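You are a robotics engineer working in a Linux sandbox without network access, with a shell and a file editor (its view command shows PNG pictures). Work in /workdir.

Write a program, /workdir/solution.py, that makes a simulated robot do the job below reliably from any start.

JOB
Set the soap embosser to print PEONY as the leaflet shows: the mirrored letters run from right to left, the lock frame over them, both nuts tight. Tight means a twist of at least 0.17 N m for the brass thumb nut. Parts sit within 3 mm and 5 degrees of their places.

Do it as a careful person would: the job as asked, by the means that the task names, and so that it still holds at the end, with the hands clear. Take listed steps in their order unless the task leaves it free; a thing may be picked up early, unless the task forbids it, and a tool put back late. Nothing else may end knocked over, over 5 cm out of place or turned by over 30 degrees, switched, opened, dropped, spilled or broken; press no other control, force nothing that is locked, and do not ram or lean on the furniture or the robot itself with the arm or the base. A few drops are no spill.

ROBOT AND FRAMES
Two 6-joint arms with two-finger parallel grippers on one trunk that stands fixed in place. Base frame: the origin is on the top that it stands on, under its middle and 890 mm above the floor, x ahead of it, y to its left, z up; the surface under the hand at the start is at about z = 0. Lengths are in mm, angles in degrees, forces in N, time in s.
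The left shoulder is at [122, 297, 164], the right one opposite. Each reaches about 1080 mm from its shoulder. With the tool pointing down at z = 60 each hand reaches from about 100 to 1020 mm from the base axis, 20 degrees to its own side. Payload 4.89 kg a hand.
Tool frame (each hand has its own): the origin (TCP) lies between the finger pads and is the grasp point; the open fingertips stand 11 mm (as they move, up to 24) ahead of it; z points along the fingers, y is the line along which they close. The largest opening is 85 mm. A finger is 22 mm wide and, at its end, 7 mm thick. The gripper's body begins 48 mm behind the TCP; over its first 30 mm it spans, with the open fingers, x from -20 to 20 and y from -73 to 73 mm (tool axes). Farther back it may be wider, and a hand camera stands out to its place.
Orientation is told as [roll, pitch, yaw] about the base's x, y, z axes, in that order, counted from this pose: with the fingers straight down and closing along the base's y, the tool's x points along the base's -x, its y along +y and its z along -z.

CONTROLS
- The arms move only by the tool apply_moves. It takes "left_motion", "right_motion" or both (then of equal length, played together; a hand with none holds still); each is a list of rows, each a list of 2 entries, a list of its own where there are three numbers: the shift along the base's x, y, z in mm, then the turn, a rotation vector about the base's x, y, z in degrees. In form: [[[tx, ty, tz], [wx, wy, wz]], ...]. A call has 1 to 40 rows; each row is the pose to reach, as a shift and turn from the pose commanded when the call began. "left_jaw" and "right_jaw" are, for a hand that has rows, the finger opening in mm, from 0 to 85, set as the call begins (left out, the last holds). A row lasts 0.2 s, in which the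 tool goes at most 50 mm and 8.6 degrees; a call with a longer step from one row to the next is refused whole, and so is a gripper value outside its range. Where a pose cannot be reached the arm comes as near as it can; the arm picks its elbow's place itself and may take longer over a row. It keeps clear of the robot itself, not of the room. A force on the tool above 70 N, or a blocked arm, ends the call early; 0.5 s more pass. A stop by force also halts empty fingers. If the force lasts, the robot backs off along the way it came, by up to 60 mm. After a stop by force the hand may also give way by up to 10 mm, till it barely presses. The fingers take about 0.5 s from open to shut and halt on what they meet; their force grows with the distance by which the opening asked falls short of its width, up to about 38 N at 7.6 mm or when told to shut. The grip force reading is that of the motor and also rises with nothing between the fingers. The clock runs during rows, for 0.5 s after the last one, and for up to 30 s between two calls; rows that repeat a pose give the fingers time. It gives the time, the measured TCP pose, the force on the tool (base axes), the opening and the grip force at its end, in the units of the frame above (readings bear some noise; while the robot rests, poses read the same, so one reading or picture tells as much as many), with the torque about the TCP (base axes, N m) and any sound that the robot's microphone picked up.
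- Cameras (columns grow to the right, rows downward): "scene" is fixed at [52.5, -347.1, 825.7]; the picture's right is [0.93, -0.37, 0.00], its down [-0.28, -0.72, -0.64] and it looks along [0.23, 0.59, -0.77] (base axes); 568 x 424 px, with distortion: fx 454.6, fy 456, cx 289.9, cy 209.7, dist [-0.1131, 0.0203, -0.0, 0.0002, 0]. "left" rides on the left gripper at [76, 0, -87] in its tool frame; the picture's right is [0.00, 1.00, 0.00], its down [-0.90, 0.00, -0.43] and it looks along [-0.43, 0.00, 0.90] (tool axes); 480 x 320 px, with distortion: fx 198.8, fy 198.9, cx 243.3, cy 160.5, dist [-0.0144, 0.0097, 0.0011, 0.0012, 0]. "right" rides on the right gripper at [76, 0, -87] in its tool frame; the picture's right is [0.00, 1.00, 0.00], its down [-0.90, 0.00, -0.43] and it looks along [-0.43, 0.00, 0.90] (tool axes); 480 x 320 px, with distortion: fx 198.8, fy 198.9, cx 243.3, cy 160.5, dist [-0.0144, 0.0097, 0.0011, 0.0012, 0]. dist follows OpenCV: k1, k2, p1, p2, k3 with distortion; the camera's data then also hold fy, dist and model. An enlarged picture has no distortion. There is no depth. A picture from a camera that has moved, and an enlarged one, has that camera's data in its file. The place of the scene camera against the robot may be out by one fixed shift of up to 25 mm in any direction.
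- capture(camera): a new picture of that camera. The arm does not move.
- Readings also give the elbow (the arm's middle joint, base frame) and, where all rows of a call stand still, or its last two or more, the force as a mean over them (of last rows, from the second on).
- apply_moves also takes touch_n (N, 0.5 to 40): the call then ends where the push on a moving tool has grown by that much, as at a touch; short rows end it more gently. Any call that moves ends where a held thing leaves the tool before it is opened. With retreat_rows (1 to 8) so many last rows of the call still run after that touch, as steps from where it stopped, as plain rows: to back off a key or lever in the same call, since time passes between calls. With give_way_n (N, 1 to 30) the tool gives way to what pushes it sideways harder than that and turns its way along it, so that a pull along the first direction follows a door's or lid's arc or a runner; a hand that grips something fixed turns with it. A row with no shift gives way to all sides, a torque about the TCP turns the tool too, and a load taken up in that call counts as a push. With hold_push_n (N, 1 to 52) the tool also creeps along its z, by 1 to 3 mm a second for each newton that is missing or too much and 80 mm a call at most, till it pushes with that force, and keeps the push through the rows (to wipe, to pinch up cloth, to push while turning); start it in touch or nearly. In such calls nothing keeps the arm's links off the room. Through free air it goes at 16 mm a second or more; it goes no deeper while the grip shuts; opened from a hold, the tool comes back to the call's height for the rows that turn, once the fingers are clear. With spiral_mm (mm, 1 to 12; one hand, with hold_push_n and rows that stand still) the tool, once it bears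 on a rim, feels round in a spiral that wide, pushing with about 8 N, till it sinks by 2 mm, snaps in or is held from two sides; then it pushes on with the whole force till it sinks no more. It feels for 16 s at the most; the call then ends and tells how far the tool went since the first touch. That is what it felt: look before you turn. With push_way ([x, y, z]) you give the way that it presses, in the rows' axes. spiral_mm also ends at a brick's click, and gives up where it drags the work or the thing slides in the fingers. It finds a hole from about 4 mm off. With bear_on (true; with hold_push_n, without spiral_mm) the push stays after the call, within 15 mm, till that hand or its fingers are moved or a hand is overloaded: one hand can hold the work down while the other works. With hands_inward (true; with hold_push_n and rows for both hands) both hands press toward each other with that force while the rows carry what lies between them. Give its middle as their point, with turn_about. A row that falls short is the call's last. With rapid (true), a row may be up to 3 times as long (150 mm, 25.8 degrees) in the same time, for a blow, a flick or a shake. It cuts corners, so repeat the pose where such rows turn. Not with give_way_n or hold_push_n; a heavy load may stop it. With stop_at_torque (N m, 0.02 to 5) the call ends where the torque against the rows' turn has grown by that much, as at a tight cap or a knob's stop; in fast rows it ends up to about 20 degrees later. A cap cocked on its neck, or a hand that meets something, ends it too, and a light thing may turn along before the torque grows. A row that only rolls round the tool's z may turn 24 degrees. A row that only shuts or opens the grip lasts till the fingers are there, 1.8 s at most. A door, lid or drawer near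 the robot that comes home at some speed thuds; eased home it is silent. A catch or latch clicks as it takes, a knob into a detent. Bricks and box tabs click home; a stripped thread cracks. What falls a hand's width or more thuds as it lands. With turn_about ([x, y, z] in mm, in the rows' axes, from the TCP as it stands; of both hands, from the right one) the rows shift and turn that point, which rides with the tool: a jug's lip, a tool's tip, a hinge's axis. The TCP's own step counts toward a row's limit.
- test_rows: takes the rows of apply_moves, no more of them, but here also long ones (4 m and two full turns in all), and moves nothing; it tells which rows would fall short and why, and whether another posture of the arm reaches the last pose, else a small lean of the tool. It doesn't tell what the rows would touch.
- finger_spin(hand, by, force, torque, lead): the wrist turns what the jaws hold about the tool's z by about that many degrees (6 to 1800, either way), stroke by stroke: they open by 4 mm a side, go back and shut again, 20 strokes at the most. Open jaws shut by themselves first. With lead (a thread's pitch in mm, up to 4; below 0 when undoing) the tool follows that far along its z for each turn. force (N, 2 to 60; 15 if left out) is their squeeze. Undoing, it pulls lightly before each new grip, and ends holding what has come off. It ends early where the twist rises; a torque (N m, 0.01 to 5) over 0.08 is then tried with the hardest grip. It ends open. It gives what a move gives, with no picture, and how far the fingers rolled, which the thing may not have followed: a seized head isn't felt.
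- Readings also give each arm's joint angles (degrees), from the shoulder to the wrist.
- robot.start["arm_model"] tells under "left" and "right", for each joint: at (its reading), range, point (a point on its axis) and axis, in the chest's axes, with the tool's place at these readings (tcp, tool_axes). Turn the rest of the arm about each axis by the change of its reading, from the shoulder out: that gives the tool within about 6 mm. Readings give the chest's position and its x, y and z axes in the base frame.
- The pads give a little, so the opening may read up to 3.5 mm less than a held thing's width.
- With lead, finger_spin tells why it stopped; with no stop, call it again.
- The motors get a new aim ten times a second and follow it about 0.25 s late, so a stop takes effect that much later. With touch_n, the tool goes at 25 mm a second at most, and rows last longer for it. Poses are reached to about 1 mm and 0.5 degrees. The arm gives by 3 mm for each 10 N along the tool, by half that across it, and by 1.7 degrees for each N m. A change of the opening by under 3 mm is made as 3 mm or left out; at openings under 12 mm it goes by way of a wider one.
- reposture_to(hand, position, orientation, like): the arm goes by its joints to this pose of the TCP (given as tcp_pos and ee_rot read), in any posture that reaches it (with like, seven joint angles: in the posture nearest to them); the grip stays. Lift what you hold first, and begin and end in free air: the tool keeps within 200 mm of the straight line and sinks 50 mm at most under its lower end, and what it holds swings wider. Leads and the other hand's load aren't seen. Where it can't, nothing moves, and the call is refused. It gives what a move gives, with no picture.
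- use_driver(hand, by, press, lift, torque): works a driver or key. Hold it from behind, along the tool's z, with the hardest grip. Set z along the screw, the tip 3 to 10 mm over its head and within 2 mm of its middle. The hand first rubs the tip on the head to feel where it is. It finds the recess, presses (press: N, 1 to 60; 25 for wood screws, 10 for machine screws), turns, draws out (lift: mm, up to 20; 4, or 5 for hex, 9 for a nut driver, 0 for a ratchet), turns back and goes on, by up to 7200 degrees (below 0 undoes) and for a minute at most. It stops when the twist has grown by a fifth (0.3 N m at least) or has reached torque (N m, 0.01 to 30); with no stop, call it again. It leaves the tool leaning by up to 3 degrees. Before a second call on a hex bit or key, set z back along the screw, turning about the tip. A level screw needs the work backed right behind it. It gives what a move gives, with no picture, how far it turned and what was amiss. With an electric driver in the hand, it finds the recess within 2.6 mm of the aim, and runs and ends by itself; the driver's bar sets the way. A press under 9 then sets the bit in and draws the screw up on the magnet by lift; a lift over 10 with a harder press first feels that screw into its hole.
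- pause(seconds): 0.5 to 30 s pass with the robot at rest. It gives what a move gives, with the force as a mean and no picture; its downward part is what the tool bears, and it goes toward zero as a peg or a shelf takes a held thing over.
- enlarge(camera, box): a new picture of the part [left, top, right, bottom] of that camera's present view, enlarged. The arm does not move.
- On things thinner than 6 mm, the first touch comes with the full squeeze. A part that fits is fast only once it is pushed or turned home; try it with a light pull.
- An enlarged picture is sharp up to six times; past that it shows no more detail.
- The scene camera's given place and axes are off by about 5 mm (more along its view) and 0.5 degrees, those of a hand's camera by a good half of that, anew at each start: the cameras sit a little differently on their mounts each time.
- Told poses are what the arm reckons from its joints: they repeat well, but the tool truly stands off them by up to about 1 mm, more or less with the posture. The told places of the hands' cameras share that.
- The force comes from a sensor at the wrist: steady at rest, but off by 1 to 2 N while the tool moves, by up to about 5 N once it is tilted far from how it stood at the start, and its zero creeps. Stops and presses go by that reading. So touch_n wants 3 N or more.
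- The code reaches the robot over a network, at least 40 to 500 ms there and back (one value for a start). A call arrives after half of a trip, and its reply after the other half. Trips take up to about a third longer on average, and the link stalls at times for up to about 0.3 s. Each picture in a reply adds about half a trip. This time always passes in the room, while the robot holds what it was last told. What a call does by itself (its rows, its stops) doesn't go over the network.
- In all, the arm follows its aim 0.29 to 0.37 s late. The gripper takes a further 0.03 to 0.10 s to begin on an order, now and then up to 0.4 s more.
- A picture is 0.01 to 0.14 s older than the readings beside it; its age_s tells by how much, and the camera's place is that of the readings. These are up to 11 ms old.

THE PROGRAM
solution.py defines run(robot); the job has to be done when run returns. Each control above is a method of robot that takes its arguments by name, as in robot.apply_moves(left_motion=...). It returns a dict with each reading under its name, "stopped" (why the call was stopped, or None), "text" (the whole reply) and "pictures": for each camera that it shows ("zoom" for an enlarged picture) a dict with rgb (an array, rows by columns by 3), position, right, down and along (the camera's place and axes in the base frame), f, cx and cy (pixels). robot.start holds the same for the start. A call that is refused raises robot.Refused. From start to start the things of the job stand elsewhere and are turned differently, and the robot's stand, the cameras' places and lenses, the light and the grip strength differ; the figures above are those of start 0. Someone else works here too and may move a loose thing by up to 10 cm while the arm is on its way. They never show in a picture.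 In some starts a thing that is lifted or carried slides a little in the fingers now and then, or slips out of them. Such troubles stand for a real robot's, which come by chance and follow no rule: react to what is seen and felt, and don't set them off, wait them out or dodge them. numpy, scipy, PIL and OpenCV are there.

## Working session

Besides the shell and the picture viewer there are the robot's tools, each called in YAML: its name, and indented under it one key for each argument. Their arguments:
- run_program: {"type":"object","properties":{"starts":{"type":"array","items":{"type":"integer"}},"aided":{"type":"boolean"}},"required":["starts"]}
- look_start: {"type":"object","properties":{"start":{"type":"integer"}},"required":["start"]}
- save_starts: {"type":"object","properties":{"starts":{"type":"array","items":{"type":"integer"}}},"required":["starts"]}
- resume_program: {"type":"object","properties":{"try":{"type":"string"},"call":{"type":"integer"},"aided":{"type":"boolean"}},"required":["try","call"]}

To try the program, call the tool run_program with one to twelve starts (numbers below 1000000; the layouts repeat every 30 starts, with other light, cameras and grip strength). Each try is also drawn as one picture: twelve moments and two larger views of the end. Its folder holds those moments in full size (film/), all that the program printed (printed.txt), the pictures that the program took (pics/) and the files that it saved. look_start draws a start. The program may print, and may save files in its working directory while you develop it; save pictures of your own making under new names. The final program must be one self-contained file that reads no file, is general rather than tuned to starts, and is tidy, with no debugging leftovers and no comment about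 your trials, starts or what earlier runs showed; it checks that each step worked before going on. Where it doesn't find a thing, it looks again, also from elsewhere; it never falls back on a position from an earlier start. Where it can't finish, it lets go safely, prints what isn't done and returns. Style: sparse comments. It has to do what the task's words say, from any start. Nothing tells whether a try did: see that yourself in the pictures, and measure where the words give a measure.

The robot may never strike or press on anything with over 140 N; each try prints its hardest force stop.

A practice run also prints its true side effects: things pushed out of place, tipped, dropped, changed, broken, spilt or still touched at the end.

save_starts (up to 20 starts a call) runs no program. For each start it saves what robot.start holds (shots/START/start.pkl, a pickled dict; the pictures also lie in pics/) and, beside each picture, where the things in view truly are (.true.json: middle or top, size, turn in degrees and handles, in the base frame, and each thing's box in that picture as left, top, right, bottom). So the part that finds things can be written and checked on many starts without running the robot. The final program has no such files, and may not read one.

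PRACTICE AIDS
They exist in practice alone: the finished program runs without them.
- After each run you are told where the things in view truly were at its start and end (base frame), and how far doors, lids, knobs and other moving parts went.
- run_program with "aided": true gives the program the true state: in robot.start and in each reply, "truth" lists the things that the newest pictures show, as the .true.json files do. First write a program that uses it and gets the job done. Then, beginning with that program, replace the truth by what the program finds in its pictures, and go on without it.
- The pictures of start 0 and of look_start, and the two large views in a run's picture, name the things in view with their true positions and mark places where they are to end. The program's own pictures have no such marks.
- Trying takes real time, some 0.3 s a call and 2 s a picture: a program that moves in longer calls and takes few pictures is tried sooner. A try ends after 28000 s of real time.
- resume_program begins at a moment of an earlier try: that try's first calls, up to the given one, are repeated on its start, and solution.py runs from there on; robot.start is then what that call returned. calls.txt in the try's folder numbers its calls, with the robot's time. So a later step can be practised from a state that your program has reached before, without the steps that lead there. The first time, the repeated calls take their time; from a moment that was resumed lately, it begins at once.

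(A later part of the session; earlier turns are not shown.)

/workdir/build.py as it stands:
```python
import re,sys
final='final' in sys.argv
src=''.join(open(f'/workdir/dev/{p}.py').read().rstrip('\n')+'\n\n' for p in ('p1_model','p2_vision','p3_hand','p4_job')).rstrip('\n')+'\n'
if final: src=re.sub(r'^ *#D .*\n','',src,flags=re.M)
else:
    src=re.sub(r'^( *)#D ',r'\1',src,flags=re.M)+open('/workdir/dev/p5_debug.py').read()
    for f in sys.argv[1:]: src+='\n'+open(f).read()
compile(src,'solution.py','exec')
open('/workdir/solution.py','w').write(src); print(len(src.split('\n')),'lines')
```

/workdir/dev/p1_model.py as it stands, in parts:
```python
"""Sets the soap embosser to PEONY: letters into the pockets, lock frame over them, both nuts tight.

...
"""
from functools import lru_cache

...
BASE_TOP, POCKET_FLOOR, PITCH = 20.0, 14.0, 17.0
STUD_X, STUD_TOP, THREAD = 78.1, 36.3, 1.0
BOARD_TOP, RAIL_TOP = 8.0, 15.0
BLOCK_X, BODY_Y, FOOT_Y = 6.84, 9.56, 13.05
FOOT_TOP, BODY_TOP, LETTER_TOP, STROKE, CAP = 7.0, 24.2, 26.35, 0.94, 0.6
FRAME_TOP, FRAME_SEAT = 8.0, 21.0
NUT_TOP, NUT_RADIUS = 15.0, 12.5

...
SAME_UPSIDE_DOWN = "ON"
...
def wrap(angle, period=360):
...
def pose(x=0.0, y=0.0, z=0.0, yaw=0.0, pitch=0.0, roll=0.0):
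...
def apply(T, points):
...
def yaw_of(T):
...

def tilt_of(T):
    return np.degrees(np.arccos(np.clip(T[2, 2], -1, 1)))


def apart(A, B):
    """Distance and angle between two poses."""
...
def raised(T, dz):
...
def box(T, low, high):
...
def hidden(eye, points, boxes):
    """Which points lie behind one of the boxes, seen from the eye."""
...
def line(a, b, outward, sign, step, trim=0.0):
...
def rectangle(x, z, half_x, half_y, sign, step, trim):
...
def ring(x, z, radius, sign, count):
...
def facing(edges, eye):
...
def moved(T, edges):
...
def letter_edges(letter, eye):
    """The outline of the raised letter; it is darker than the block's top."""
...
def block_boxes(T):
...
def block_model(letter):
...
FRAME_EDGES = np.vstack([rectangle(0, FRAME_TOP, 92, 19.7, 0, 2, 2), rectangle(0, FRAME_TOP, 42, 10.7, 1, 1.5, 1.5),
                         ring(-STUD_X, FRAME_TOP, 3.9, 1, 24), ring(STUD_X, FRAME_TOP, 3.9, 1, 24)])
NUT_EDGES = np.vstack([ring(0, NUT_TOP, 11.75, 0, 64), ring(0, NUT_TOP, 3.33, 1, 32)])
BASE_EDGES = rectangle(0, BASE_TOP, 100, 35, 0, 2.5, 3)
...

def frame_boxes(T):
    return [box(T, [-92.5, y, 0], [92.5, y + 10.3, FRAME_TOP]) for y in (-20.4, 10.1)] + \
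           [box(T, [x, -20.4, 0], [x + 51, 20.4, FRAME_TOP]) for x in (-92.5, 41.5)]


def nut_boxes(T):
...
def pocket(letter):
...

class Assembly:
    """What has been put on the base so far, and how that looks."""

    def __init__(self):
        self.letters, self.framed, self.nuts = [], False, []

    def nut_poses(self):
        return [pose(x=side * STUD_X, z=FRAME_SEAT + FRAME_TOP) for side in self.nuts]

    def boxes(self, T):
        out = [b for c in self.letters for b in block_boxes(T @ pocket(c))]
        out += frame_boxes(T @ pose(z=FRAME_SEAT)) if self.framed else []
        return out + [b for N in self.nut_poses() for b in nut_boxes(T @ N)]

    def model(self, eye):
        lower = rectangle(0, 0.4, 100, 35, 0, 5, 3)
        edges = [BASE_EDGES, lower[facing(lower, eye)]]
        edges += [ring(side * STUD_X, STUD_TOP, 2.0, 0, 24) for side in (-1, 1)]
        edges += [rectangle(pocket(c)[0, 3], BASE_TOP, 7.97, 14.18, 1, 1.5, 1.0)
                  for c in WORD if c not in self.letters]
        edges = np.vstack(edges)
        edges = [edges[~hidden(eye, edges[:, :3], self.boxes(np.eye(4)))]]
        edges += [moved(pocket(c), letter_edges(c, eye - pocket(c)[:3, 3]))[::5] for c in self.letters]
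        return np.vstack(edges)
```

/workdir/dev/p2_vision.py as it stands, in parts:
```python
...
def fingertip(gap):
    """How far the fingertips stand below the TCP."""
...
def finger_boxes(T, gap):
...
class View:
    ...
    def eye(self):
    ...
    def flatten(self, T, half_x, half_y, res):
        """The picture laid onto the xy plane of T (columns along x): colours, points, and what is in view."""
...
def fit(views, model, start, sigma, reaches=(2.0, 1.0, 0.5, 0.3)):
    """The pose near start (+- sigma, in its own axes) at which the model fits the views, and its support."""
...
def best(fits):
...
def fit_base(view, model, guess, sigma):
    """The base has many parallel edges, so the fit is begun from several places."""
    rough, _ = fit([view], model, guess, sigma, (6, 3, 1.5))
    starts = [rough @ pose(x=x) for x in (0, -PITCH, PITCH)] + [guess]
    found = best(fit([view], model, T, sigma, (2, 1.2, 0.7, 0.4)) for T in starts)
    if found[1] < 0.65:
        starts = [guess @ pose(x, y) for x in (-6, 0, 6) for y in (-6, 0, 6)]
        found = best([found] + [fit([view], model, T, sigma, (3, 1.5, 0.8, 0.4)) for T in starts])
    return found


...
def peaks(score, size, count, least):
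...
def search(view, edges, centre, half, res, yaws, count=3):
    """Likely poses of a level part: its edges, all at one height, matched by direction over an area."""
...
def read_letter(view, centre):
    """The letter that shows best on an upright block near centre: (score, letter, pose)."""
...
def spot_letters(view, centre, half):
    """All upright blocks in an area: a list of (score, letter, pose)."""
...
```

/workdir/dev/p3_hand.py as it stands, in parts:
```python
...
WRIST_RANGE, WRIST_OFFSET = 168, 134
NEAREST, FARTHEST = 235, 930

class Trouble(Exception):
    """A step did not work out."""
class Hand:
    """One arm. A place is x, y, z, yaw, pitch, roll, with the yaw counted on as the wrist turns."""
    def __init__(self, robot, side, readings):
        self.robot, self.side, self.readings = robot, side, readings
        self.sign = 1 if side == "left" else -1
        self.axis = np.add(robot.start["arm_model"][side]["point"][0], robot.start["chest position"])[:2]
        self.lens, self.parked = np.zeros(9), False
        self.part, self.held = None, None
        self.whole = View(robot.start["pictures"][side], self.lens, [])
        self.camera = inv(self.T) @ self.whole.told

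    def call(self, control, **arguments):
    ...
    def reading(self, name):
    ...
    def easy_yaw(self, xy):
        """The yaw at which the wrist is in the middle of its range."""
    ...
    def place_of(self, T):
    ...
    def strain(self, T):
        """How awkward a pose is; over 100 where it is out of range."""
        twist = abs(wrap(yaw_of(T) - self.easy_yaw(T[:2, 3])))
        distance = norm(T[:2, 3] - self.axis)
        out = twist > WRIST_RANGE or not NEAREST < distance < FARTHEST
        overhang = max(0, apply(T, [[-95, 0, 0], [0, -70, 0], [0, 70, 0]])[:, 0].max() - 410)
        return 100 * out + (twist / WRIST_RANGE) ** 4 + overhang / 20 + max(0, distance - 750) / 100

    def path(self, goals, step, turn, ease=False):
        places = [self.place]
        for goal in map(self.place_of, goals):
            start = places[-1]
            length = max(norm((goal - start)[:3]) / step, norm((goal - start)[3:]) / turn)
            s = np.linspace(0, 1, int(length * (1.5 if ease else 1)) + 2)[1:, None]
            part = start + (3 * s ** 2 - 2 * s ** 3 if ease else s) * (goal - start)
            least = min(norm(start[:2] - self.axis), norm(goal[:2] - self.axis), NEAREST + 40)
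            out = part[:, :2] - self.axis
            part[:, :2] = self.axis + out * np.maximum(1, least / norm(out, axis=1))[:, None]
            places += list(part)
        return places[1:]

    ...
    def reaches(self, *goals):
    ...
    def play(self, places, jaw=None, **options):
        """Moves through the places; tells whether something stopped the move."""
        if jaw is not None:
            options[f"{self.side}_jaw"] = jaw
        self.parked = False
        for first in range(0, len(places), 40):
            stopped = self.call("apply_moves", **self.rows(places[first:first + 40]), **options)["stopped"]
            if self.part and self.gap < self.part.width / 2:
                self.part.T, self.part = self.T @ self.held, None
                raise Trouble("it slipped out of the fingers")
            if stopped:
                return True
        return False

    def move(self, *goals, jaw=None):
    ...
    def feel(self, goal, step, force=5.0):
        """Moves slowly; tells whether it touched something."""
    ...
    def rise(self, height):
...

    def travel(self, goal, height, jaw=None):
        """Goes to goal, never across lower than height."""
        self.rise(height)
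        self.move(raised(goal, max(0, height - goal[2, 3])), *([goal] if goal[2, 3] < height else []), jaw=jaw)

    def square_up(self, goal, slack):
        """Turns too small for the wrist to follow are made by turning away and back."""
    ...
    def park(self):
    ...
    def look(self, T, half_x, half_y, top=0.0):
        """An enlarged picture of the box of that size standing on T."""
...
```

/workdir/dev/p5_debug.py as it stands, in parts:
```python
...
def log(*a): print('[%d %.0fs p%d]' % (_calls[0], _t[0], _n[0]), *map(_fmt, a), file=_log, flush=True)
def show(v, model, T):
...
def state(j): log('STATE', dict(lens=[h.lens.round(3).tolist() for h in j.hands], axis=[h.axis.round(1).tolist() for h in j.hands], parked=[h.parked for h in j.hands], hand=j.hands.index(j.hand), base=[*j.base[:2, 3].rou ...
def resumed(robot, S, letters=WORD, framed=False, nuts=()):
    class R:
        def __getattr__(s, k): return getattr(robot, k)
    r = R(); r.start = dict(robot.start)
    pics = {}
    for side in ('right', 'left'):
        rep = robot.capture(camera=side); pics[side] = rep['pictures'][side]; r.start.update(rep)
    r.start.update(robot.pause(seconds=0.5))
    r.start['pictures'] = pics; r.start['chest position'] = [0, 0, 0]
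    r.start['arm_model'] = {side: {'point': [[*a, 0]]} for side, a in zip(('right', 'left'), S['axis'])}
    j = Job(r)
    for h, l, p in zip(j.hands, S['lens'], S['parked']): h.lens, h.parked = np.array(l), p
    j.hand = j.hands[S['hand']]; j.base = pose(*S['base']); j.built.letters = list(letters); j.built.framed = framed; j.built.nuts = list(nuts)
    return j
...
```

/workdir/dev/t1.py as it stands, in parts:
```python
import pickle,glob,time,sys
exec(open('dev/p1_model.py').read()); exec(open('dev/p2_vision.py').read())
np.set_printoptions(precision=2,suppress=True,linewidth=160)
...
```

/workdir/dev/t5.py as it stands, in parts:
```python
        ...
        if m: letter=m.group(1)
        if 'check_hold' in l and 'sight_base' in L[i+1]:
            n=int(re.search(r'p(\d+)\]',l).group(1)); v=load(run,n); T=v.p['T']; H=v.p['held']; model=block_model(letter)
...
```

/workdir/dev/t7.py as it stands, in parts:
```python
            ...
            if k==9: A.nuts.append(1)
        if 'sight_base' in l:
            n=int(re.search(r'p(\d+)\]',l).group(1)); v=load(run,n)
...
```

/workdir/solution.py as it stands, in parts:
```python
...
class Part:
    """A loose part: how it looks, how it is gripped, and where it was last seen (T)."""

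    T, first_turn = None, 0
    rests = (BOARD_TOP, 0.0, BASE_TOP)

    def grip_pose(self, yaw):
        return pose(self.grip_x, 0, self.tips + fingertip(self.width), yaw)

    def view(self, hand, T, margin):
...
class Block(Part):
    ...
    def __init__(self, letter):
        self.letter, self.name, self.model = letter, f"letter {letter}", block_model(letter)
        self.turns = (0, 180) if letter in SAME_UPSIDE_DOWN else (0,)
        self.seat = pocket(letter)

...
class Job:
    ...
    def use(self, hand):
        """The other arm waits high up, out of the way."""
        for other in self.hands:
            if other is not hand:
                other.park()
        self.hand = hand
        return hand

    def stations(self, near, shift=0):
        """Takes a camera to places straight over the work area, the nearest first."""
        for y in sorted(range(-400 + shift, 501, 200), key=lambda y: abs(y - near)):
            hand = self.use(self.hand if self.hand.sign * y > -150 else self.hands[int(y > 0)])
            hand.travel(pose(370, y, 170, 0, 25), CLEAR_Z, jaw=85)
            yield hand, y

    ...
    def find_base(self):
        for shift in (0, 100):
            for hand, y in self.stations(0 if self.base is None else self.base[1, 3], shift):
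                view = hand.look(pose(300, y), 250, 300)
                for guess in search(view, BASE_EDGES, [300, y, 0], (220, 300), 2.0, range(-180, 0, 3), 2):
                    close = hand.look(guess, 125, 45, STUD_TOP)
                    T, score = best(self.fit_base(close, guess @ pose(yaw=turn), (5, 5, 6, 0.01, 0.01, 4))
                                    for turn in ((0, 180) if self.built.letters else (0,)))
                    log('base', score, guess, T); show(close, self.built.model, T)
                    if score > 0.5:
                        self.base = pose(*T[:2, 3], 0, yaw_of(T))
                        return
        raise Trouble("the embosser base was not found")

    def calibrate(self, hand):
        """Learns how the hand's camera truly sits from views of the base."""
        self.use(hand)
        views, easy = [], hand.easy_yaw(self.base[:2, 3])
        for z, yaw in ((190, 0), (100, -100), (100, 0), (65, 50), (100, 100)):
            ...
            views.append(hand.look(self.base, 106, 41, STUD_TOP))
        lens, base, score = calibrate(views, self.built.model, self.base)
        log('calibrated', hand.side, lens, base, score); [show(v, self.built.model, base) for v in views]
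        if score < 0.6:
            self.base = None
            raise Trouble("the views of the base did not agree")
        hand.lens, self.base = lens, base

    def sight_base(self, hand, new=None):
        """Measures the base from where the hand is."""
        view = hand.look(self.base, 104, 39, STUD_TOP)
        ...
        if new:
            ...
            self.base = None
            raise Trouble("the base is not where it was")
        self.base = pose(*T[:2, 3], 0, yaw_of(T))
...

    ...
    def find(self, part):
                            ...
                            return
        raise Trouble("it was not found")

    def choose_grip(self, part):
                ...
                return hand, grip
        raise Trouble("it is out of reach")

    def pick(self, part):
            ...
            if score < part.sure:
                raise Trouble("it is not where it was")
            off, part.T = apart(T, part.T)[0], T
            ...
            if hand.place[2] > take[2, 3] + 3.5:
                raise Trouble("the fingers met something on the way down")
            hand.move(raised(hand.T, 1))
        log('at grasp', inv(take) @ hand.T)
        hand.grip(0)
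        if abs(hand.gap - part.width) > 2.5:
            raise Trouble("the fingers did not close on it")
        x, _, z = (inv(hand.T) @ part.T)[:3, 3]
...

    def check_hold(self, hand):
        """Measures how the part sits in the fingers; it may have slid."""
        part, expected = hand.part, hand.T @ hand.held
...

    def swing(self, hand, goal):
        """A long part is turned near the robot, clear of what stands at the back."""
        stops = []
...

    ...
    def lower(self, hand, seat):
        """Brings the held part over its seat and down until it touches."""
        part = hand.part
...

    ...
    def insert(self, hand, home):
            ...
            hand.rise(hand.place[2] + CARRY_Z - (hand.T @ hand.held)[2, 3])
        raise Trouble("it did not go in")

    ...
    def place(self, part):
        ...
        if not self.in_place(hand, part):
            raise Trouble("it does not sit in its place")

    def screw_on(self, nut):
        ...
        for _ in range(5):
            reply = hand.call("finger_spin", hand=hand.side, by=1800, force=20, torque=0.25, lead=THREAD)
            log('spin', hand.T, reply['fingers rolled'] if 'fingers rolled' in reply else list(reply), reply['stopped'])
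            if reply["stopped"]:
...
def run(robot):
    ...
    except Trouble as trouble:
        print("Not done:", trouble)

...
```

View /workdir/pics/m.png

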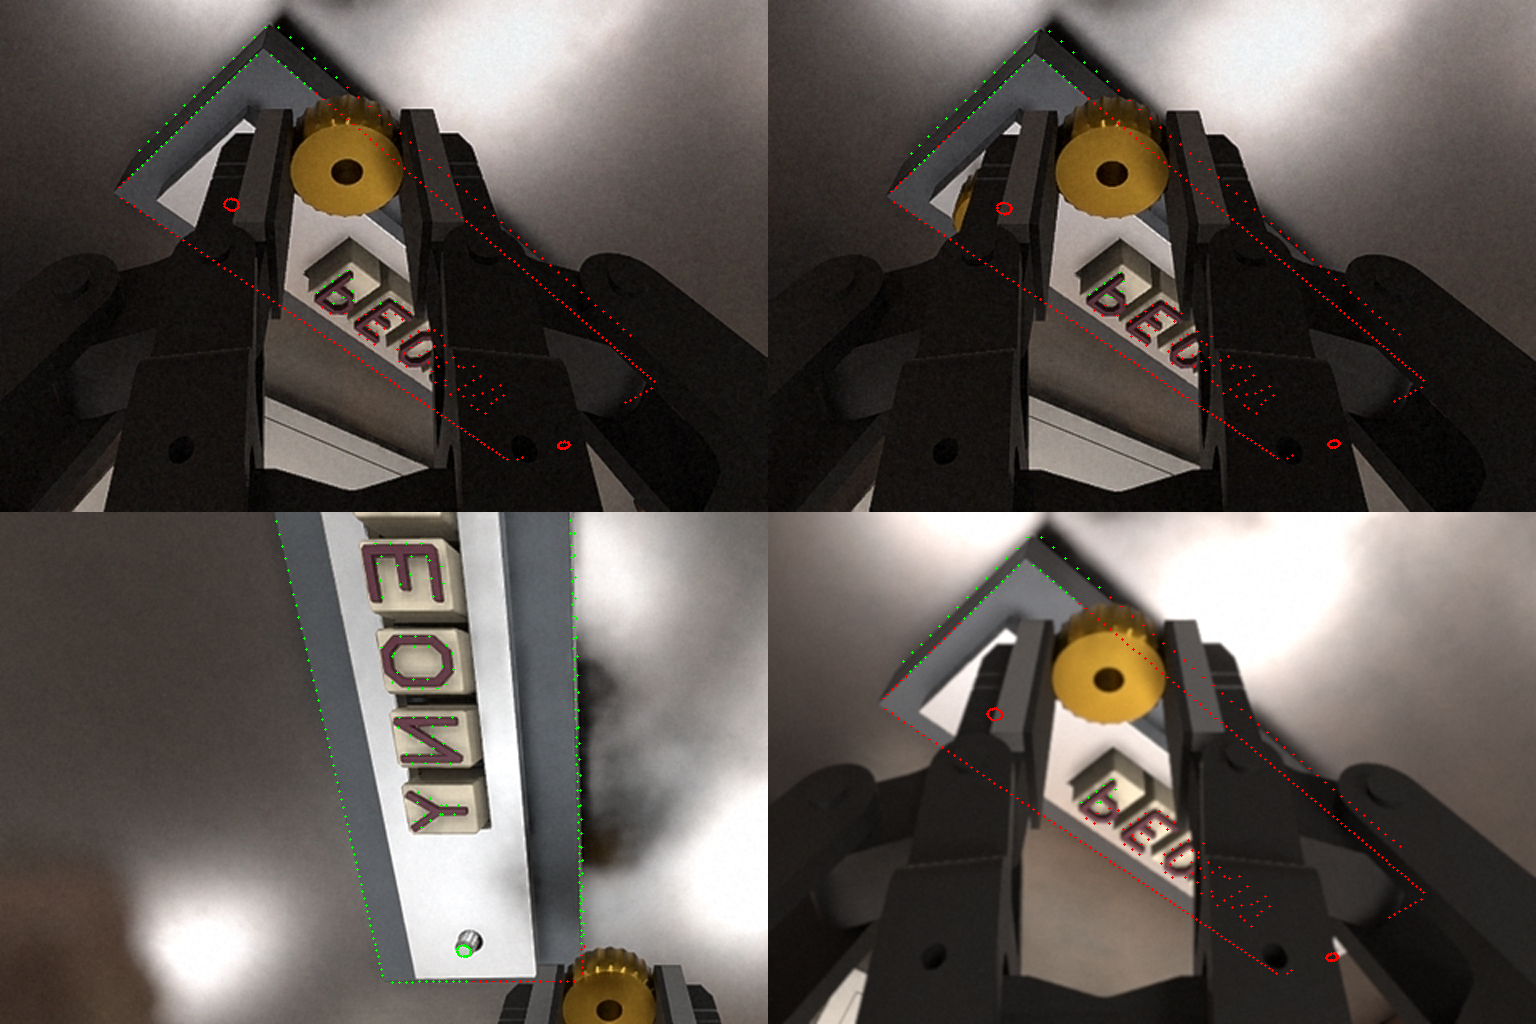

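```bash
cd /workdir && cp -r dev dev_bak1 && python - <<'E'
s=open('dev/p1_model.py').read()
s=s.replace('from functools import lru_cache','import re\nfrom collections import Counter\nfrom functools import lru_cache')
s=s.replace('''def frame_boxes(T):''','''def nut_outline(eye):
    """The rims and flanks of a nut's knurled disc and collar, seen from any side."""
    sides = []
    for low, high, radius in ((COLLAR_TOP, NUT_TOP, 12.0), (0, COLLAR_TOP, 7.3)):
        for z, open_face in ((low, eye[2] < low), (high, eye[2] > high)):
            rim = ring(0, z, radius, 0, int(5 * radius))
            sides.append(rim[facing(rim, eye) | open_face])
        if norm(eye[:2]) > 2 * radius:
            for k in (-1, 1):
                a = np.arctan2(eye[1], eye[0]) + k * np.arccos(radius / norm(eye[:2]))
                n = np.array([np.cos(a), np.sin(a), 0])
                sides.append(line(radius * n + [0, 0, low], radius * n + [0, 0, high], n, 0, 0.7, 0.7))
    sides += [ring(0, z, 3.33, 1, 24) for z in (0, NUT_TOP) if (eye[2] - z) * (z - 1) > 0.4 * norm(eye) * abs(z - 1)]
    edges = np.vstack(sides)
    own = [box(pose(yaw=a), [-r, -0.41 * r, low], [r, 0.41 * r, high]) for a in (0, 45, 90, 135)
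           for low, high, r in ((COLLAR_TOP + 0.2, NUT_TOP - 0.2, 11), (0.2, COLLAR_TOP, 6.6))]
    return edges[~hidden(eye, edges[:, :3], own)]


def frame_boxes(T):''')
s=s.replace("NUT_TOP, NUT_RADIUS = 15.0, 12.5","NUT_TOP, COLLAR_TOP, NUT_RADIUS = 15.0, 4.5, 12.5")
s=s[:s.index('class Assembly')]+'''class Assembly:
    """What has been put on the base so far, and how that looks."""

    def __init__(self):
        self.letters, self.frame, self.nuts = [], None, []

    def boxes(self, T):
        out = [b for c in self.letters for b in block_boxes(T @ pocket(c))]
        out += [] if self.frame is None else frame_boxes(T @ self.frame)
        return out + [b for nut in self.nuts for b in nut_boxes(T @ raised(nut.seat, nut.height))]

    def model(self, eye):
        lower = rectangle(0, 0.4, 100, 35, 0, 5, 3)
        edges = [BASE_EDGES, lower[facing(lower, eye)]] + [ring(k * STUD_X, STUD_TOP, 2.0, 0, 24) for k in (-1, 1)]
        edges += [rectangle(pocket(c)[0, 3], BASE_TOP, 7.97, 14.18, 1, 1.5, 1.0)
                  for c in WORD if c not in self.letters]
        if self.frame is not None:
            edges.append(moved(self.frame, rectangle(0, FRAME_TOP + 0.05, 92, 19.7, 0, 4, 2)))
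        edges = np.vstack(edges)
        edges = [edges[~hidden(eye, edges[:, :3], self.boxes(np.eye(4)))]]
        edges += [moved(pocket(c), letter_edges(c, eye - pocket(c)[:3, 3]))[::5] for c in self.letters]
        return np.vstack(edges)
'''
s=s.replace('''

def tilt_of(T):
    return np.degrees(np.arccos(np.clip(T[2, 2], -1, 1)))
''','')
open('dev/p1_model.py','w').write(s)

s=open('dev/p2_vision.py').read()
s=s.replace('''    starts = [rough @ pose(x=x) for x in (0, -PITCH, PITCH)] + [guess]
    found = best(fit([view], model, T, sigma, (2, 1.2, 0.7, 0.4)) for T in starts)
    if found[1] < 0.65:''','''    starts = [rough @ pose(x=x) for x in (0, -PITCH, PITCH)] + [guess]
    found = best(fit([view], model, T, sigma, (2, 1.2, 0.7, 0.4)) for T in starts)
    if found[1] < 0.55:''')
s=s.rstrip('\n')+'''


def clutter(view, centre, half, res):
    """A map of the edges in an area, and its points. What is out of view counts half."""
    flat, points, seen = view.flatten(pose(*centre), *half, res)
    flat = cv2.GaussianBlur(flat, (0, 0), 0.7)
    slope = norm(np.dstack(np.gradient(flat, axis=(0, 1))), axis=2) / (flat.mean(2) + 20)
    return np.where(seen, np.clip(slope / 0.1 - 0.5, 0, 1), 0.5), points
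'''
open('dev/p2_vision.py','w').write(s)

s=open('dev/p3_hand.py').read()
s=s.replace("self.part.T, self.part = self.T @ self.held, None","self.part = None")
s=s.replace("NEAREST, FARTHEST = 235, 930","NEAREST, ROOMY, FARTHEST = 165, 260, 930").replace("NEAREST + 40)","ROOMY)")
s=s.replace('''        return 100 * out + (twist / WRIST_RANGE) ** 4 + overhang / 20 + max(0, distance - 750) / 100''',
'''        stretch = max(0, distance - 750, ROOMY - distance)
        return 100 * out + (twist / WRIST_RANGE) ** 4 + overhang / 20 + stretch / 100''')
s=s.replace("self.lens, self.parked = np.zeros(9), False","self.lens, self.calibrated, self.parked = np.zeros(9), False, False")
s=s.replace('''    def travel(self, goal''','''    def lift(self, height):
        """Raises the held part's underside to that height."""
        self.rise(self.place[2] + height - (self.T @ self.held)[2, 3])

    def travel(self, goal''')
open('dev/p3_hand.py','w').write(s)
E
cat > dev/p4_job.py <<'E'

# ---------------------------------------------------------------- parts

LEVEL, LEANING = (3, 3, 0.15, 0.01, 0.01, 3), (3, 3, 5, 8, 8, 3)
CLEAR_Z, CARRY_Z = 100.0, 50.0
TORQUE, LEAST_TORQUE = 0.26, 0.2


class Part:
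    """A loose part: how it looks, how it is gripped, and where it was last seen (T)."""

    T, rests, fallen, crosswise = None, (BOARD_TOP, 0.0, BASE_TOP), (), None
    grip_x, grip_yaws, lean, first_turn = 0.0, (0,), 0, 0
    blocked = ()  # yaws at which the fingers met something beside it

    def grip_pose(self, yaw):
        return pose(self.grip_x, 0, self.tips, yaw, self.lean) @ pose(z=fingertip(self.width))

    def view(self, hand, T, margin):
        return hand.look(T, self.half[0] + margin, self.half[1] + margin, self.top)

    def settle(self, view, guess):
        """The best level fit near guess over the heights at which it may rest: (pose, support)."""
        top, fits = guess[:3, 3] + [0, 0, self.top], []
        for z in self.rests:
            place = guess[:3, 3] + (view.eye - top) * (z - guess[2, 3]) / (view.eye - top)[2]
            fits.append(fit([view], self.model, pose(*place, yaw_of(guess)), LEVEL, (3, 1.5, 0.8, 0.4)))
        return best(fits)

    def locate(self, view, guess):
        """As settle, but it may lie some way off the guess, or lean on something."""
        found = self.settle(view, guess)
        if found[1] < 0.8:
            others = self.spot(view, guess[:3, 3], (self.half[0] + 20,) * 2)
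            found = best([found] + [self.settle(view, self.turned_like(T, guess)) for T in others])
        if found[1] < 0.7:
            starts = [guess] + [found[0] @ pose(z=self.top) @ pose(pitch=a, roll=b) @ pose(z=-self.top)
                                for a, b in ((0, 0), (8, 0), (-8, 0), (0, 12), (0, -12))]
            T, score = best(fit([view], self.model, T, LEANING, (4, 2.5, 1.5, 0.8, 0.4)) for T in starts)
            found = best([found, (T, score - 0.15)])
        return found

    def turned_like(self, T, other):
        return min((T @ pose(yaw=turn) for turn in self.turns), key=lambda U: apart(U, other)[1])


class Awkward(Part):
    """Stands in for a part that must be set down anew first.

    R is the part's pose in a level frame in which the fingers close along y and a fallen part's top
    points to -x. Taken with the hand leaning one way and set down leaning the other, it stands up.
    """

    sure = 0.55

    def __init__(self, outline, R, top, width, grip_x, tips, turns=(0,), lean=-25):
        self.model = lambda eye: moved(R, outline(apply(inv(R), eye)))
        self.R, self.half, self.top, self.turns = R, (14, 14), top, turns
        self.width, self.opening, self.grip_x, self.tips, self.lean = width, width + 10, grip_x, tips, lean

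    def spot(self, view, centre, half):
        edges = self.model(np.array([0.0, 0.0, 1e4]))
        edges[:, 2] = edges[:, 2].mean()
        guesses = search(view, edges, centre, half, 1.0, range(0, 360 // len(self.turns), 8), 4)
        fits = [self.settle(view, T @ pose(yaw=turn)) for T in guesses for turn in (0, 180)]
        return [T for T, score in sorted(fits, key=lambda f: -f[1])[:3] if score > 0.4]


class Block(Part):
    half, top = (BLOCK_X, FOOT_Y), LETTER_TOP
    width, opening, tips = 19, 27, 10.0
    grip_x, grip_yaws = -3.0, (0, 180)  # off centre, so that the fingers clear the letter set before
    rim, sure, side, droop = BASE_TOP - 1, 0.55, 270, 0.1
    rests = (*Part.rests, POCKET_FLOOR)
    boxes = staticmethod(block_boxes)

    def __init__(self, letter):
        self.letter, self.name, self.model = letter, f"letter {letter}", block_model(letter)
        self.turns = (0, 180) if letter in SAME_UPSIDE_DOWN else (0,)
        self.seat = pocket(letter)
        self.crosswise = Awkward(self.model, pose(yaw=90), LETTER_TOP, 13.5, 0, 12, (0, 180), lean=0)
        self.fallen = [Awkward(block_outline, pose(13, 0, BLOCK_X, 0, -90), 2 * BLOCK_X, 19, -5, 5.5),
                       Awkward(block_outline, pose(13, 0, 14.1, 0, -101.5) @ pose(yaw=90), 26, 13.5, -2, 10),
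                       Awkward(block_outline, pose(0, 0, LETTER_TOP, 0, 180), LETTER_TOP, 26, -3, 16, (0, 180))]

    def spot(self, view, centre, half):
        return [T for _, letter, T in spot_letters(view, centre, half) if letter == self.letter]


class Frame(Part):
    name, half, top = "lock frame", (92, 20), FRAME_TOP
    width, opening, tips, turns = 40, 50, 1.0, (0, 180)
    rim, sure, side, droop = POCKET_FLOOR + BODY_TOP, 0.5, -280, 1.0
    rests = (RAIL_TOP, BOARD_TOP, 0.0, FRAME_SEAT, POCKET_FLOOR + LETTER_TOP)
    model, boxes, seat = staticmethod(frame_model), staticmethod(frame_boxes), pose(z=FRAME_SEAT)

    def spot(self, view, centre, half):
        return search(view, FRAME_EDGES, centre, half, 1.5, range(0, 180, 3))


class Nut(Part):
    half, top = (NUT_RADIUS, NUT_RADIUS), NUT_TOP
    width, opening, tips = 24, 33, 5.0
    turns, grip_yaws, first_turn = range(0, 360, 20), range(0, 360, 45), 140
    rim, sure, side, droop = STUD_TOP, 0.65, -280, 0.1
    rests = (*Part.rests, FRAME_SEAT + FRAME_TOP)
    model, boxes = staticmethod(nut_model), staticmethod(nut_boxes)

    def __init__(self, end):
        self.name, self.height = f"nut at the {WORD[0 if end > 0 else -1]} end", 0.0
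        self.seat = pose(x=end * STUD_X, z=FRAME_SEAT + FRAME_TOP)
        self.fallen = [Awkward(nut_outline, pose(0, 0, NUT_TOP, 0, 180), NUT_TOP, 24, 0, 5, range(0, 360, 30)),
                       Awkward(nut_outline, pose(9.75, 0, 12.3, 0, -90), 24.5, 24, -1.5, 8)]

    def spot(self, view, centre, half):
        return [T for T in search(view, NUT_EDGES, centre, half, 1.0, [0], 6) if self.settle(view, T)[1] > 0.4]


# ---------------------------------------------------------------- the job

class Job:
    def __init__(self, robot):
        readings = dict(robot.start)
        self.robot, self.hands = robot, [Hand(robot, side, readings) for side in ("right", "left")]
        self.hand, self.base, self.built = self.hands[0], None, Assembly()
        self.blocks, self.frame, self.nuts = [Block(c) for c in WORD], Frame(), [Nut(1), Nut(-1)]
        self.to_tighten = self.nuts + self.nuts[:1]
        self.lost_at = None

    def use(self, hand):
        """The other arm waits high up, out of the way."""
        for other in self.hands:
            if other is not hand:
                other.park()
        self.hand = hand
        return hand

    # Looking

    def stations(self, near, shift):
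        """Takes a camera to places straight over the work area, the nearest first."""
        for step in (0, -200, 200, -400, 400, -600, 600, -800, 800):
            y = near + shift + step
            if -520 < y < 570:
                hand = self.use(self.hand if self.hand.sign * y > -150 else self.hands[int(y > 0)])
                hand.travel(pose(370, y, 170, 0, 25), CLEAR_Z, jaw=85)
                yield hand, y

    def find_base(self):
        for shift in (0, 100):
            for hand, y in self.stations(0, shift):
                view = hand.look(pose(300, y), 250, 300)
                for guess in search(view, BASE_EDGES, [300, y, 0], (220, 300), 2.0, range(-180, 0, 3), 2):
                    close = hand.look(guess, 125, 45, STUD_TOP)
                    sigma = (5, 5, 0.15 if hand.calibrated else 6, 0.01, 0.01, 4)
                    T, score = best(fit_base(close, self.built.model, guess @ pose(yaw=turn), sigma)
                                    for turn in ((0, 180) if self.built.letters else (0,)))
                    #D log('base', score, guess, T); show(close, self.built.model, T)
                    if score > 0.5:
                        self.base = pose(*T[:2, 3], 0, yaw_of(T))
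                        return
        raise Trouble("the embosser base was not found")

    def calibrate(self, hand):
        """Learns how the hand's camera truly sits from views of the base."""
        self.use(hand)
        views, easy = [], hand.easy_yaw(self.base[:2, 3])
        for z, yaw in ((190, 0), (100, -100), (100, 0), (65, 50), (100, 100)):
            hand.travel(pose(*self.base[:2, 3], z, 0.5 * easy + yaw), CLEAR_Z - 35, jaw=85)
            views.append(hand.look(self.base, 106, 41, STUD_TOP))
        lens, base, score = calibrate(views, self.built.model, self.base)
        #D log('calibrated', hand.side, lens, base, score); [show(v, self.built.model, base) for v in views]
        if score < 0.55:
            self.base = None
            raise Trouble("the views of the base did not agree")
        hand.lens, hand.calibrated, self.base = lens, True, base

    def vantage(self, hand, above, more=()):
        """The pose near this one from which the base shows best around the point below it."""
        def merit(T):
            camera = T @ hand.camera
            edges = moved(self.base, self.built.model(apply(inv(self.base), camera[:3, 3])))
            blockers, overhang = finger_boxes(T, hand.gap) + list(more), 0
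            if hand.part:
                blockers += hand.part.boxes(T @ hand.held)
                overhang = max(0, T[0, 3] + abs((T @ hand.held)[0, 0]) * hand.part.half[0] - 440)
            q = apply(inv(camera), edges[:, :3])
            seen = ~hidden(camera[:3, 3], edges[:, :3], blockers) & (abs(q[:, :2]) < q[:, 2:] * [1.1, 0.7]).all(1)
            weight = seen * np.exp(-norm(edges[:, :2] - above[:2, 3], axis=1) / 80)
            least = np.linalg.eigvalsh(edges[:, 6:8].T @ (weight[:, None] * edges[:, 6:8]))[0]
            return np.sqrt(max(least, 0)) - hand.strain(T) - overhang / 5 - apart(T, above)[0] / 50
        turn = pose(yaw=yaw_of(above))
        return max((pose(*apply(turn, [x, y, 0])) @ above for x in (0, 30, 60) for y in (-45, 0, 45)), key=merit)

    def sight_base(self, hand, more=()):
        """Measures the base from where the hand is."""
        view = hand.look(self.base, 104, 39, STUD_TOP)
        view.blockers += list(more) + (hand.part.boxes(hand.T @ hand.held) if hand.part else [])
        T, score = fit_base(view, self.built.model, self.base, LEVEL)
        #D log('sight_base', T, score); show(view, self.built.model, T)
        if score < 0.45:
            self.base = None
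            raise Trouble("the base is not where it was")
        self.base = pose(*T[:2, 3], 0, yaw_of(T))
        return T

    def identify(self, hand, part, guess):
        """The part as it shows in a close view: itself, its stand-in if it has fallen over, or None."""
        view, found = part.view(hand, guess, 16), [(0, None)]
        for kind in (part, *part.fallen):
            kind.T, score = kind.locate(view, guess)
            #D log('identify', part.name, (part, *part.fallen).index(kind), kind.T, score)
            if kind is part or read_letter(view, kind.T[:3, 3])[0] < 0.62:
                found.append((score - kind.sure, kind))
        kind = max(found, key=lambda f: f[0])[1]
        #D show(view, (kind or part).model, (kind or part).T)
        return kind

    def find(self, part):
        wide, lost = part.half[0], self.lost_at is not None
        near = self.lost_at if lost else self.base[1, 3] + part.side
        for shift, thorough in ((0, lost), (100, True), (50, True)):
            for hand, y in self.stations(near, shift):
                for x in (305, 170, 430) if thorough else (305,):
                    centre = [x, y, part.rests[0]]
                    view = hand.look(pose(*centre), 90 + wide, 125 + wide)
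                    for kind in (part, *part.fallen) if thorough else (part,):
                        for guess in kind.spot(view, centre, (100 + wide, 140 + wide)):
                            if all(norm((self.base @ nut.seat - guess)[:2, 3]) > 24 for nut in self.built.nuts):
                                found = self.identify(hand, part, guess)
                                if found:
                                    return found
        raise Trouble("it was not found")

    def clear_spots(self, hand):
        """Poses on empty ground with room along their x for a leaning hand, the emptiest first."""
        centre, spots = [280, np.clip(hand.place[1], -300, 350), 15], []
        busy, points = clutter(hand.look(pose(*centre), 130, 250), centre, (130, 260), 2.0)
        near_base = (abs(apply(inv(self.base), points)[..., :2]) < [145, 80]).all(2)
        outside = (abs(points[..., :2] - centre[:2]) > [90, 150]).any(2)
        for yaw, anchor in ((90, 15), (-90, 65)):
            cost = cv2.blur(busy, (51, 81), anchor=(25, anchor)) + 3 * cv2.blur(busy, (23, 23)) + near_base + outside
            spots += [(cost[p], pose(*points[p][:2], BOARD_TOP, yaw)) for p in peaks(-cost, 21, 3, -1)]
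        #D log('spots', *[a for s in sorted(spots, key=lambda s: s[0]) for a in s]); cv2.imwrite('busy%03d.png' % _n[0], busy * 255)
        return sorted(spots, key=lambda s: s[0])

    # Taking and setting down

    def choose_grip(self, part, goals):
        """The hand, grip and goal that take the part most easily to one of the goals (cost, pose), or None."""
        options = []
        for hand, turn, yaw, (cost, goal) in product(self.hands, part.turns, part.grip_yaws, goals):
            grip = part.grip_pose(yaw)
            take, put = part.T @ pose(yaw=turn) @ grip, goal @ grip
            cost += hand.strain(take) + hand.strain(put) + 1.5 * (hand is not self.hand) + 0.3 * (grip[0, 0] < 0)
            room = WRIST_RANGE + wrap(yaw_of(put) - hand.easy_yaw(put[:2, 3]))
            if cost < 100 and room > part.first_turn and all(abs(wrap(yaw_of(take) - a, 180)) > 35 for a in part.blocked):
                options.append((cost, hand, turn, grip, goal, take, put))
        for cost, hand, turn, grip, goal, take, put in sorted(options, key=lambda o: o[0])[:12]:
            if self.use(hand).reaches(raised(take, 50), take, raised(take, 50), raised(put, 40), put):
                #D log('grip', hand.side, cost, take, put)
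                part.T = part.T @ pose(yaw=turn)
                return hand, grip, goal
        return None

    def pick(self, part, hand, grip):
        above, yaw = part.top - part.tips + 14, yaw_of(grip)
        for height in (CLEAR_Z, 0, 0):
            over = apply(part.T, [part.grip_x, 0, part.tips + above])
            hand.travel(pose(*over + [0, 0, fingertip(part.width)], yaw_of(part.T) + yaw), height, jaw=part.opening)
            view = part.view(hand, part.T, 9)
            T, score = part.locate(view, part.T)
            #D log('hover', T, score); show(view, part.model, T)
            if score < part.sure - 0.05:
                raise Trouble("it is not where it was")
            off, part.T = apart(T, part.T)[0], T
            if off < 3:
                break
        take = part.T @ grip
        hand.move(raised(take, above - 6), raised(take, above - 8))
        if hand.feel(raised(take, 5), 3) or hand.feel(take, 1.5):
            if hand.place[2] > take[2, 3] + 3.5:
                part.blocked += (yaw_of(take),)
                raise Trouble("the fingers met something on the way down")
            hand.move(raised(hand.T, 1))
        #D log('at grasp', inv(take) @ hand.T)
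        hand.grip(0)
        if abs(hand.gap - part.width) > 2.5:
            hand.grip(part.opening)
            raise Trouble("the fingers did not close on it")
        hand.part, hand.held, part.blocked = part, inv(grip), ()
        hand.held[[0, 2], 3] = (inv(hand.T) @ part.T)[[0, 2], 3]
        #D log('held', hand.gap, hand.held)
        hand.lift(max(CARRY_Z, part.T[2, 3] + 20))

    def swing(self, hand, goal):
        """A long part is turned near the robot, clear of what stands at the back."""
        stops = []
        if hand.part.half[0] > 50 and apart(hand.T, goal)[1] > 10:
            stops = [pose(x=min(0, 290 - T[0, 3])) @ T for T in (hand.T, goal)]
        hand.move(*stops, goal)

    def release(self, hand):
        part, hand.part = hand.part, None
        hand.grip(part.opening)

    def set_down(self, hand, goal):
        """Sets the held part on whatever is at goal, and takes the hand up."""
        hand.lift(CARRY_Z)
        put = goal @ inv(hand.held)
        over = pose(*put[:2, 3], max(hand.place[2], put[2, 3] + 30), yaw_of(put))
        self.swing(hand, over)
        hand.move(raised(put, 30), raised(put, 12))
        hand.feel(raised(put, -22), 1.5, force=4)
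        #D log('set down', hand.T @ hand.held, hand.gap)
        self.release(hand)
        hand.move(raised(hand.T, 45), raised(over, 20))

    def shift(self, part):
        """Takes a part to empty ground, turning it up on the way if it has fallen over."""
        righting = pose(z=14, pitch=85) @ pose(z=-part.top / 2) if part.lean else np.eye(4)
        choice = self.choose_grip(part, [(20 * cost, T @ righting) for cost, T in self.clear_spots(self.hand)])
        if not choice:
            part.blocked = ()
            raise Trouble("it is out of reach")
        hand, grip, goal = choice
        self.pick(part, hand, grip)
        self.set_down(hand, goal)
        self.lost_at = goal[1, 3]

    def fetch(self, part):
        """Picks the part up with a grip that can take it to its seat."""
        for _ in range(4):
            found = self.find(part)
            if found is part:
                choice = self.choose_grip(part, [(0, self.base @ part.seat)])
                if choice:
                    self.pick(part, *choice[:2])
                    return self.hand
                if part.blocked and part.crosswise:
                    found, part.blocked = part.crosswise, ()
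                    found.T = part.T @ inv(found.R)
            self.shift(found)
        raise Trouble("it could not be brought into a good position")

    # Fitting

    def check_hold(self, hand):
        """Measures how the part sits in the fingers; it may have slid."""
        part, expected = hand.part, hand.T @ hand.held
        view = part.view(hand, expected, 7)
        T, score = fit([view], part.model, expected, (1, 1, 0.05, part.droop, part.droop, 0.7), (1.5, 0.8, 0.4, 0.3))
        slid, other = best(fit([view], part.model, raised(expected, -dz), (1.5, 1, 3, 1, 1, 1), (2, 1, 0.5, 0.3))
                           for dz in (0, 3, 6, 9))
        #D log('check_hold', hand.gap, inv(hand.T) @ T, score, 'slid', inv(hand.T) @ slid, other)
        if score < 0.8 * other or apart(T, expected)[0] > 1.8 or (expected - slid)[2, 3] > 1.3:
            #D log('SLID')
            T, score = slid, other
        if score < 0.4:
            T, score = best(fit([view], part.model, raised(expected, -dz), LEANING, (5, 3, 1.5, 0.8, 0.4))
                            for dz in (0, 4, 8))
            #D log('LOOSE', inv(hand.T) @ T, score)
        #D show(view, part.model, T)
        if score < 0.4:
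            raise Trouble("it has shifted in the fingers")
        hand.held = inv(hand.T) @ T

    def carry(self, hand):
        """Takes the part near its seat, to where the base shows well, and measures both."""
        seat = self.base @ hand.part.seat
        self.swing(hand, self.vantage(hand, raised(seat, CARRY_Z - seat[2, 3]) @ inv(hand.held)))
        self.check_hold(hand)
        return self.sight_base(hand) @ hand.part.seat

    def height(self, hand, seat):
        return (hand.T @ hand.held - seat)[2, 3]

    def lower(self, hand, seat):
        """Brings the held part over its seat and down until it touches."""
        part = hand.part
        rim = part.rim - part.seat[2, 3]
        hand.lift(CARRY_Z - 3)
        above = raised(seat, CARRY_Z - seat[2, 3]) @ inv(hand.held)
        hand.move(above)
        hand.square_up(above, 0.25 if part.half[0] > 50 else 0.8)
        gain = 1.0
        for height in (7, 5.8, 4.6, 3.4, 2.2):
            miss = (seat - hand.T @ hand.held)[:3, 3]
            if height < 7 and norm(miss[:2]) < 0.35:
                break
            if hand.feel(pose(*miss * [gain, gain, 1] + [0, 0, rim + height]) @ hand.T, 2):
                return
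            gain = 0.5
        hand.feel(raised(hand.T, -self.height(hand, seat) - 2), 1)
        #D log('lowered', inv(seat) @ hand.T @ hand.held, hand.reading('force'))

    def seated(self, hand, seat):
        return self.height(hand, seat) < 3

    def caught(self, hand, seat):
        """Gives a nut its first turn and tries it with a light pull."""
        if self.height(hand, seat) > STUD_TOP - seat[2, 3] + 4:
            return False
        start = hand.T
        turns = [seat @ pose(yaw=a) @ inv(seat) @ start for a in np.linspace(0, -hand.part.first_turn, 21)]
        hand.play([hand.place_of(T) for T in turns[1:]], hold_push_n=4)
        #D log('turned', inv(seat) @ hand.T @ hand.held, hand.reading('force'), hand.readings['stopped'])
        holds = hand.feel(raised(hand.T, 5), 1, force=3)
        #D log('pulled', holds, inv(seat) @ hand.T @ hand.held, hand.reading('force'))
        if not holds:
            hand.move(raised(start, 5))
            hand.feel(raised(start, -3), 1)
        return holds

    def insert(self, hand, is_home):
        for _ in range(3):
            seat = self.carry(hand)
            self.lower(hand, seat)
            if is_home(hand, seat):
                return
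            touch = hand.place[2]
            hand.play([hand.place] * 3, hold_push_n=8, spiral_mm=2.5)
            #D log('spiral', inv(seat) @ hand.T @ hand.held, hand.reading('force'), hand.readings['stopped'])
            if is_home(hand, seat) or touch - hand.place[2] > hand.part.rim - seat[2, 3] - 1.7:
                return
            hand.lift(CARRY_Z)
        raise Trouble("it did not go in")

    def gauge(self, hand, part, sigma, heights=(0,)):
        """Where a part that has been let go sits against its seat, and the support for that."""
        new = part.boxes(self.base @ part.seat)
        hand.rise(CLEAR_Z - 20)
        hand.move(self.vantage(hand, hand.T, new))
        seat = self.sight_base(hand, new) @ part.seat
        view = part.view(hand, seat, 9)
        view.blockers += [box(self.base, [-100, -35, 0], [100, 35, BASE_TOP])]
        view.blockers += [] if part in self.nuts else self.built.boxes(self.base)
        T, score = best(fit([view], part.model, raised(seat, z), sigma) for z in heights)
        #D log('gauge', part.name, inv(seat) @ T, score); show(view, part.model, T)
        return inv(seat) @ T, score

    def place(self, part):
        hand = self.fetch(part)
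        self.insert(hand, self.seated)
        self.release(hand)
        off, score = self.gauge(hand, part, (1, 1, 0.3, 0.3, 0.3, 2))
        if score < part.sure or norm(off[:3, 3]) > 2:
            raise Trouble("it does not sit in its place")
        if part is self.frame:
            self.built.frame = part.seat @ pose(*off[:2, 3], 0, yaw_of(off))
        else:
            self.built.letters.append(part.letter)

    def start_nut(self, nut):
        hand = self.fetch(nut)
        self.insert(hand, self.caught)
        self.release(hand)
        nut.height = 5.0
        self.built.nuts.append(nut)

    def gauge_nut(self, hand, nut):
        """Measures how high the nut stands on its stud; returns its pose."""
        off, score = self.gauge(hand, nut, (0.5, 0.5, 3, 0.3, 0.3, 0.01), (0, 3, 6))
        if score < nut.sure:
            raise Trouble("it does not show clearly on its stud")
        nut.height = off[2, 3]
        return self.base @ nut.seat @ pose(*off[:3, 3])

    def tighten(self, nut):
        seat = self.base @ nut.seat
        grips = [(hand, pose(*seat[:3, 3], yaw) @ nut.grip_pose(0)) for hand in self.hands for yaw in range(0, 360, 30)]
        hand, grip = min(grips, key=lambda g: g[0].strain(g[1]) + 1.5 * (g[0] is not self.hand))
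        self.use(hand).travel(raised(grip, 30), CLEAR_Z - 20, jaw=nut.opening)
        grip = pose(*self.gauge_nut(hand, nut)[:3, 3], yaw_of(grip)) @ nut.grip_pose(0)
        hand.move(raised(grip, 25), raised(grip, 13))
        if hand.feel(grip, 2):
            raise Trouble("the fingers met something on the way down")
        stopped = None
        for _ in range(4):
            stopped = stopped or hand.call("finger_spin", hand=hand.side, by=1800, force=20, torque=TORQUE,
                                           lead=THREAD)["stopped"]
            #D log('spin', hand.T, hand.readings['fingers rolled'], stopped)
        self.gauge_nut(hand, nut)
        twist = re.search(r"([\d.]+) N m", stopped or "")
        if not ("torque asked" in (stopped or "") or twist and float(twist[1]) >= LEAST_TORQUE):
            raise Trouble("it did not come tight")
        if nut.height > 3:
            raise Trouble("it is stiff, but not down on the frame")
        self.to_tighten.pop(0)

    # The whole

    def steps_left(self):
        built = self.built
        steps = [(f"calibrating the {h.side} camera", self.calibrate, h) for h in self.hands if not h.calibrated]
        steps += [(f"setting the {b.name}", self.place, b) for b in self.blocks if b.letter not in built.letters]
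        steps += [("laying the lock frame", self.place, self.frame)] * (built.frame is None)
        steps += [(f"starting the {n.name}", self.start_nut, n) for n in self.nuts if n not in built.nuts]
        return steps + [(f"tightening the {n.name}", self.tighten, n) for n in self.to_tighten]

    def clear(self):
        """Puts a part that is still held back where it was taken, and raises the hand."""
        if self.hand.part:
            self.set_down(self.hand, self.hand.part.T)
        self.hand.rise(CLEAR_Z - 20)

    def work(self):
        failures = Counter()
        while self.steps_left() and max(failures.values(), default=0) < 7:
            name, step, subject = self.steps_left()[0]
            try:
                self.clear()
                if self.base is None:
                    self.find_base()
                step(subject)
                self.lost_at = None
                #D state(self)
            except (Trouble, self.robot.Refused) as trouble:
                print(f"While {name}: {trouble}")
                #D show(self.hand.look(pose(*self.hand.place[:2]), 120, 120), frame_model, pose(z=-1000))
                failures[name] += 1
                self.lost_at = self.hand.place[1]

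    def finish(self):
        for last_step in (self.clear, self.hand.park):
            try:
                last_step()
            except (Trouble, self.robot.Refused) as trouble:
                print(f"While clearing the hands: {trouble}")
        left = dict.fromkeys(name for name, _, _ in self.steps_left())
        print("Not done: " + "; ".join(left) if left else f"The embosser is set to {WORD} and both nuts are tight.")


def run(robot):
    job = Job(robot)
    try:
        job.work()
    finally:
        job.finish()
E
sed -i 's/^from functools import lru_cache$/from functools import lru_cache\nfrom itertools import product/' dev/p1_model.py
python - <<'E'
d=open('/workdir/dev/p5_debug.py').read()
d=d.replace("def resumed(robot, S, letters=WORD, framed=False, nuts=()):","def resumed(robot, S, letters=WORD, framed=False, nuts=0):")
d=d.replace("h.lens, h.parked = np.array(l), p","h.lens, h.parked, h.calibrated = np.array(l), p, True")
d=d.replace("j.built.framed = framed; j.built.nuts = list(nuts)","j.built.frame = pose(z=FRAME_SEAT) if framed else None; j.built.nuts = j.nuts[:nuts]")
open('/workdir/dev/p5_debug.py','w').write(d)
E
python build.py; grep STATE runs/025_start1/log.txt | sed -n 2p; sed -n 26,32p runs/025_start1/calls.txt
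```

```text
1280 lines
[28 66s p12] STATE {'lens': [[-1.663, -0.758, -0.644, 0.079, 0.015, 0.011, -0.241, -0.087, -0.237], [-1.045, 0.087, 5.901, -0.103, -0.47, -0.176, 0.386, -0.352, 0.214]], 'axis': [[60.0, -420.0], [60.0, 420.0]], 'parked': [True, False], 'hand': 1, 'base': [268.18, -61.33, 0, -156.95]}
26 63.0 s enlarge
27 66.0 s apply_moves
28 66.1 s enlarge
29 70.4 s apply_moves
30 70.5 s enlarge
31 73.1 s enlarge
32 73.4 s test_rows
```

```bash
cd /workdir && cat > dev/x_res.py <<'E'
def run(robot):
    S={'lens': [[-1.663, -0.758, -0.644, 0.079, 0.015, 0.011, -0.241, -0.087, -0.237], [-1.045, 0.087, 5.901, -0.103, -0.47, -0.176, 0.386, -0.352, 0.214]], 'axis': [[60.0, -420.0], [60.0, 420.0]], 'parked': [True, False], 'hand': 1, 'base': [268.18, -61.33, 0, -156.95]}
    j=resumed(robot,S,letters='')
    def tr(name):
        for t in j.hand.readings.get('truth') or []:
            if name in t['name']: log('   TRUTH', t['name'], t['centre'], t.get('yaw'), t.get('tilt'))
    def tip(part, R, width, gx, tips, top):
        f=j.find(part); tr(part.name[:8].lower() if isinstance(part,Block) else 'nut')
        a=Awkward(f.model, R, top, width, gx, tips, (0,180) if f is part else (0,)); a.T=f.T@inv(R); j.shift(a); log('TIPPED')
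    def wrap_(f):
        try: f()
        except Exception:
            log(traceback.format_exc()[-700:])
            try: j.clear()
            except Exception: pass
        j.lost_at=None
    P,E,O,N,Y=j.blocks
    def a(): tip(P,pose(),19,0,12,LETTER_TOP); j.place(P)
    def b(): tip(E,pose(yaw=90),13.5,-2,14,LETTER_TOP); j.place(E)
    def c(): tip(O,pose(),19,0,12,LETTER_TOP); tip(O,pose(yaw=180),26,-7,5.5,13.7); j.place(O)
    def d():
        n=j.nuts[0]; tip(n,pose(),24,0,7,15); tip(n,pose(yaw=180),24,-3,8,24.5); j.fetch(n); j.clear()
    for f in (a,b,c,d): log('=====',f.__name__); wrap_(f)
E
python build.py dev/x_res.py
```

```text
1304 lines
```

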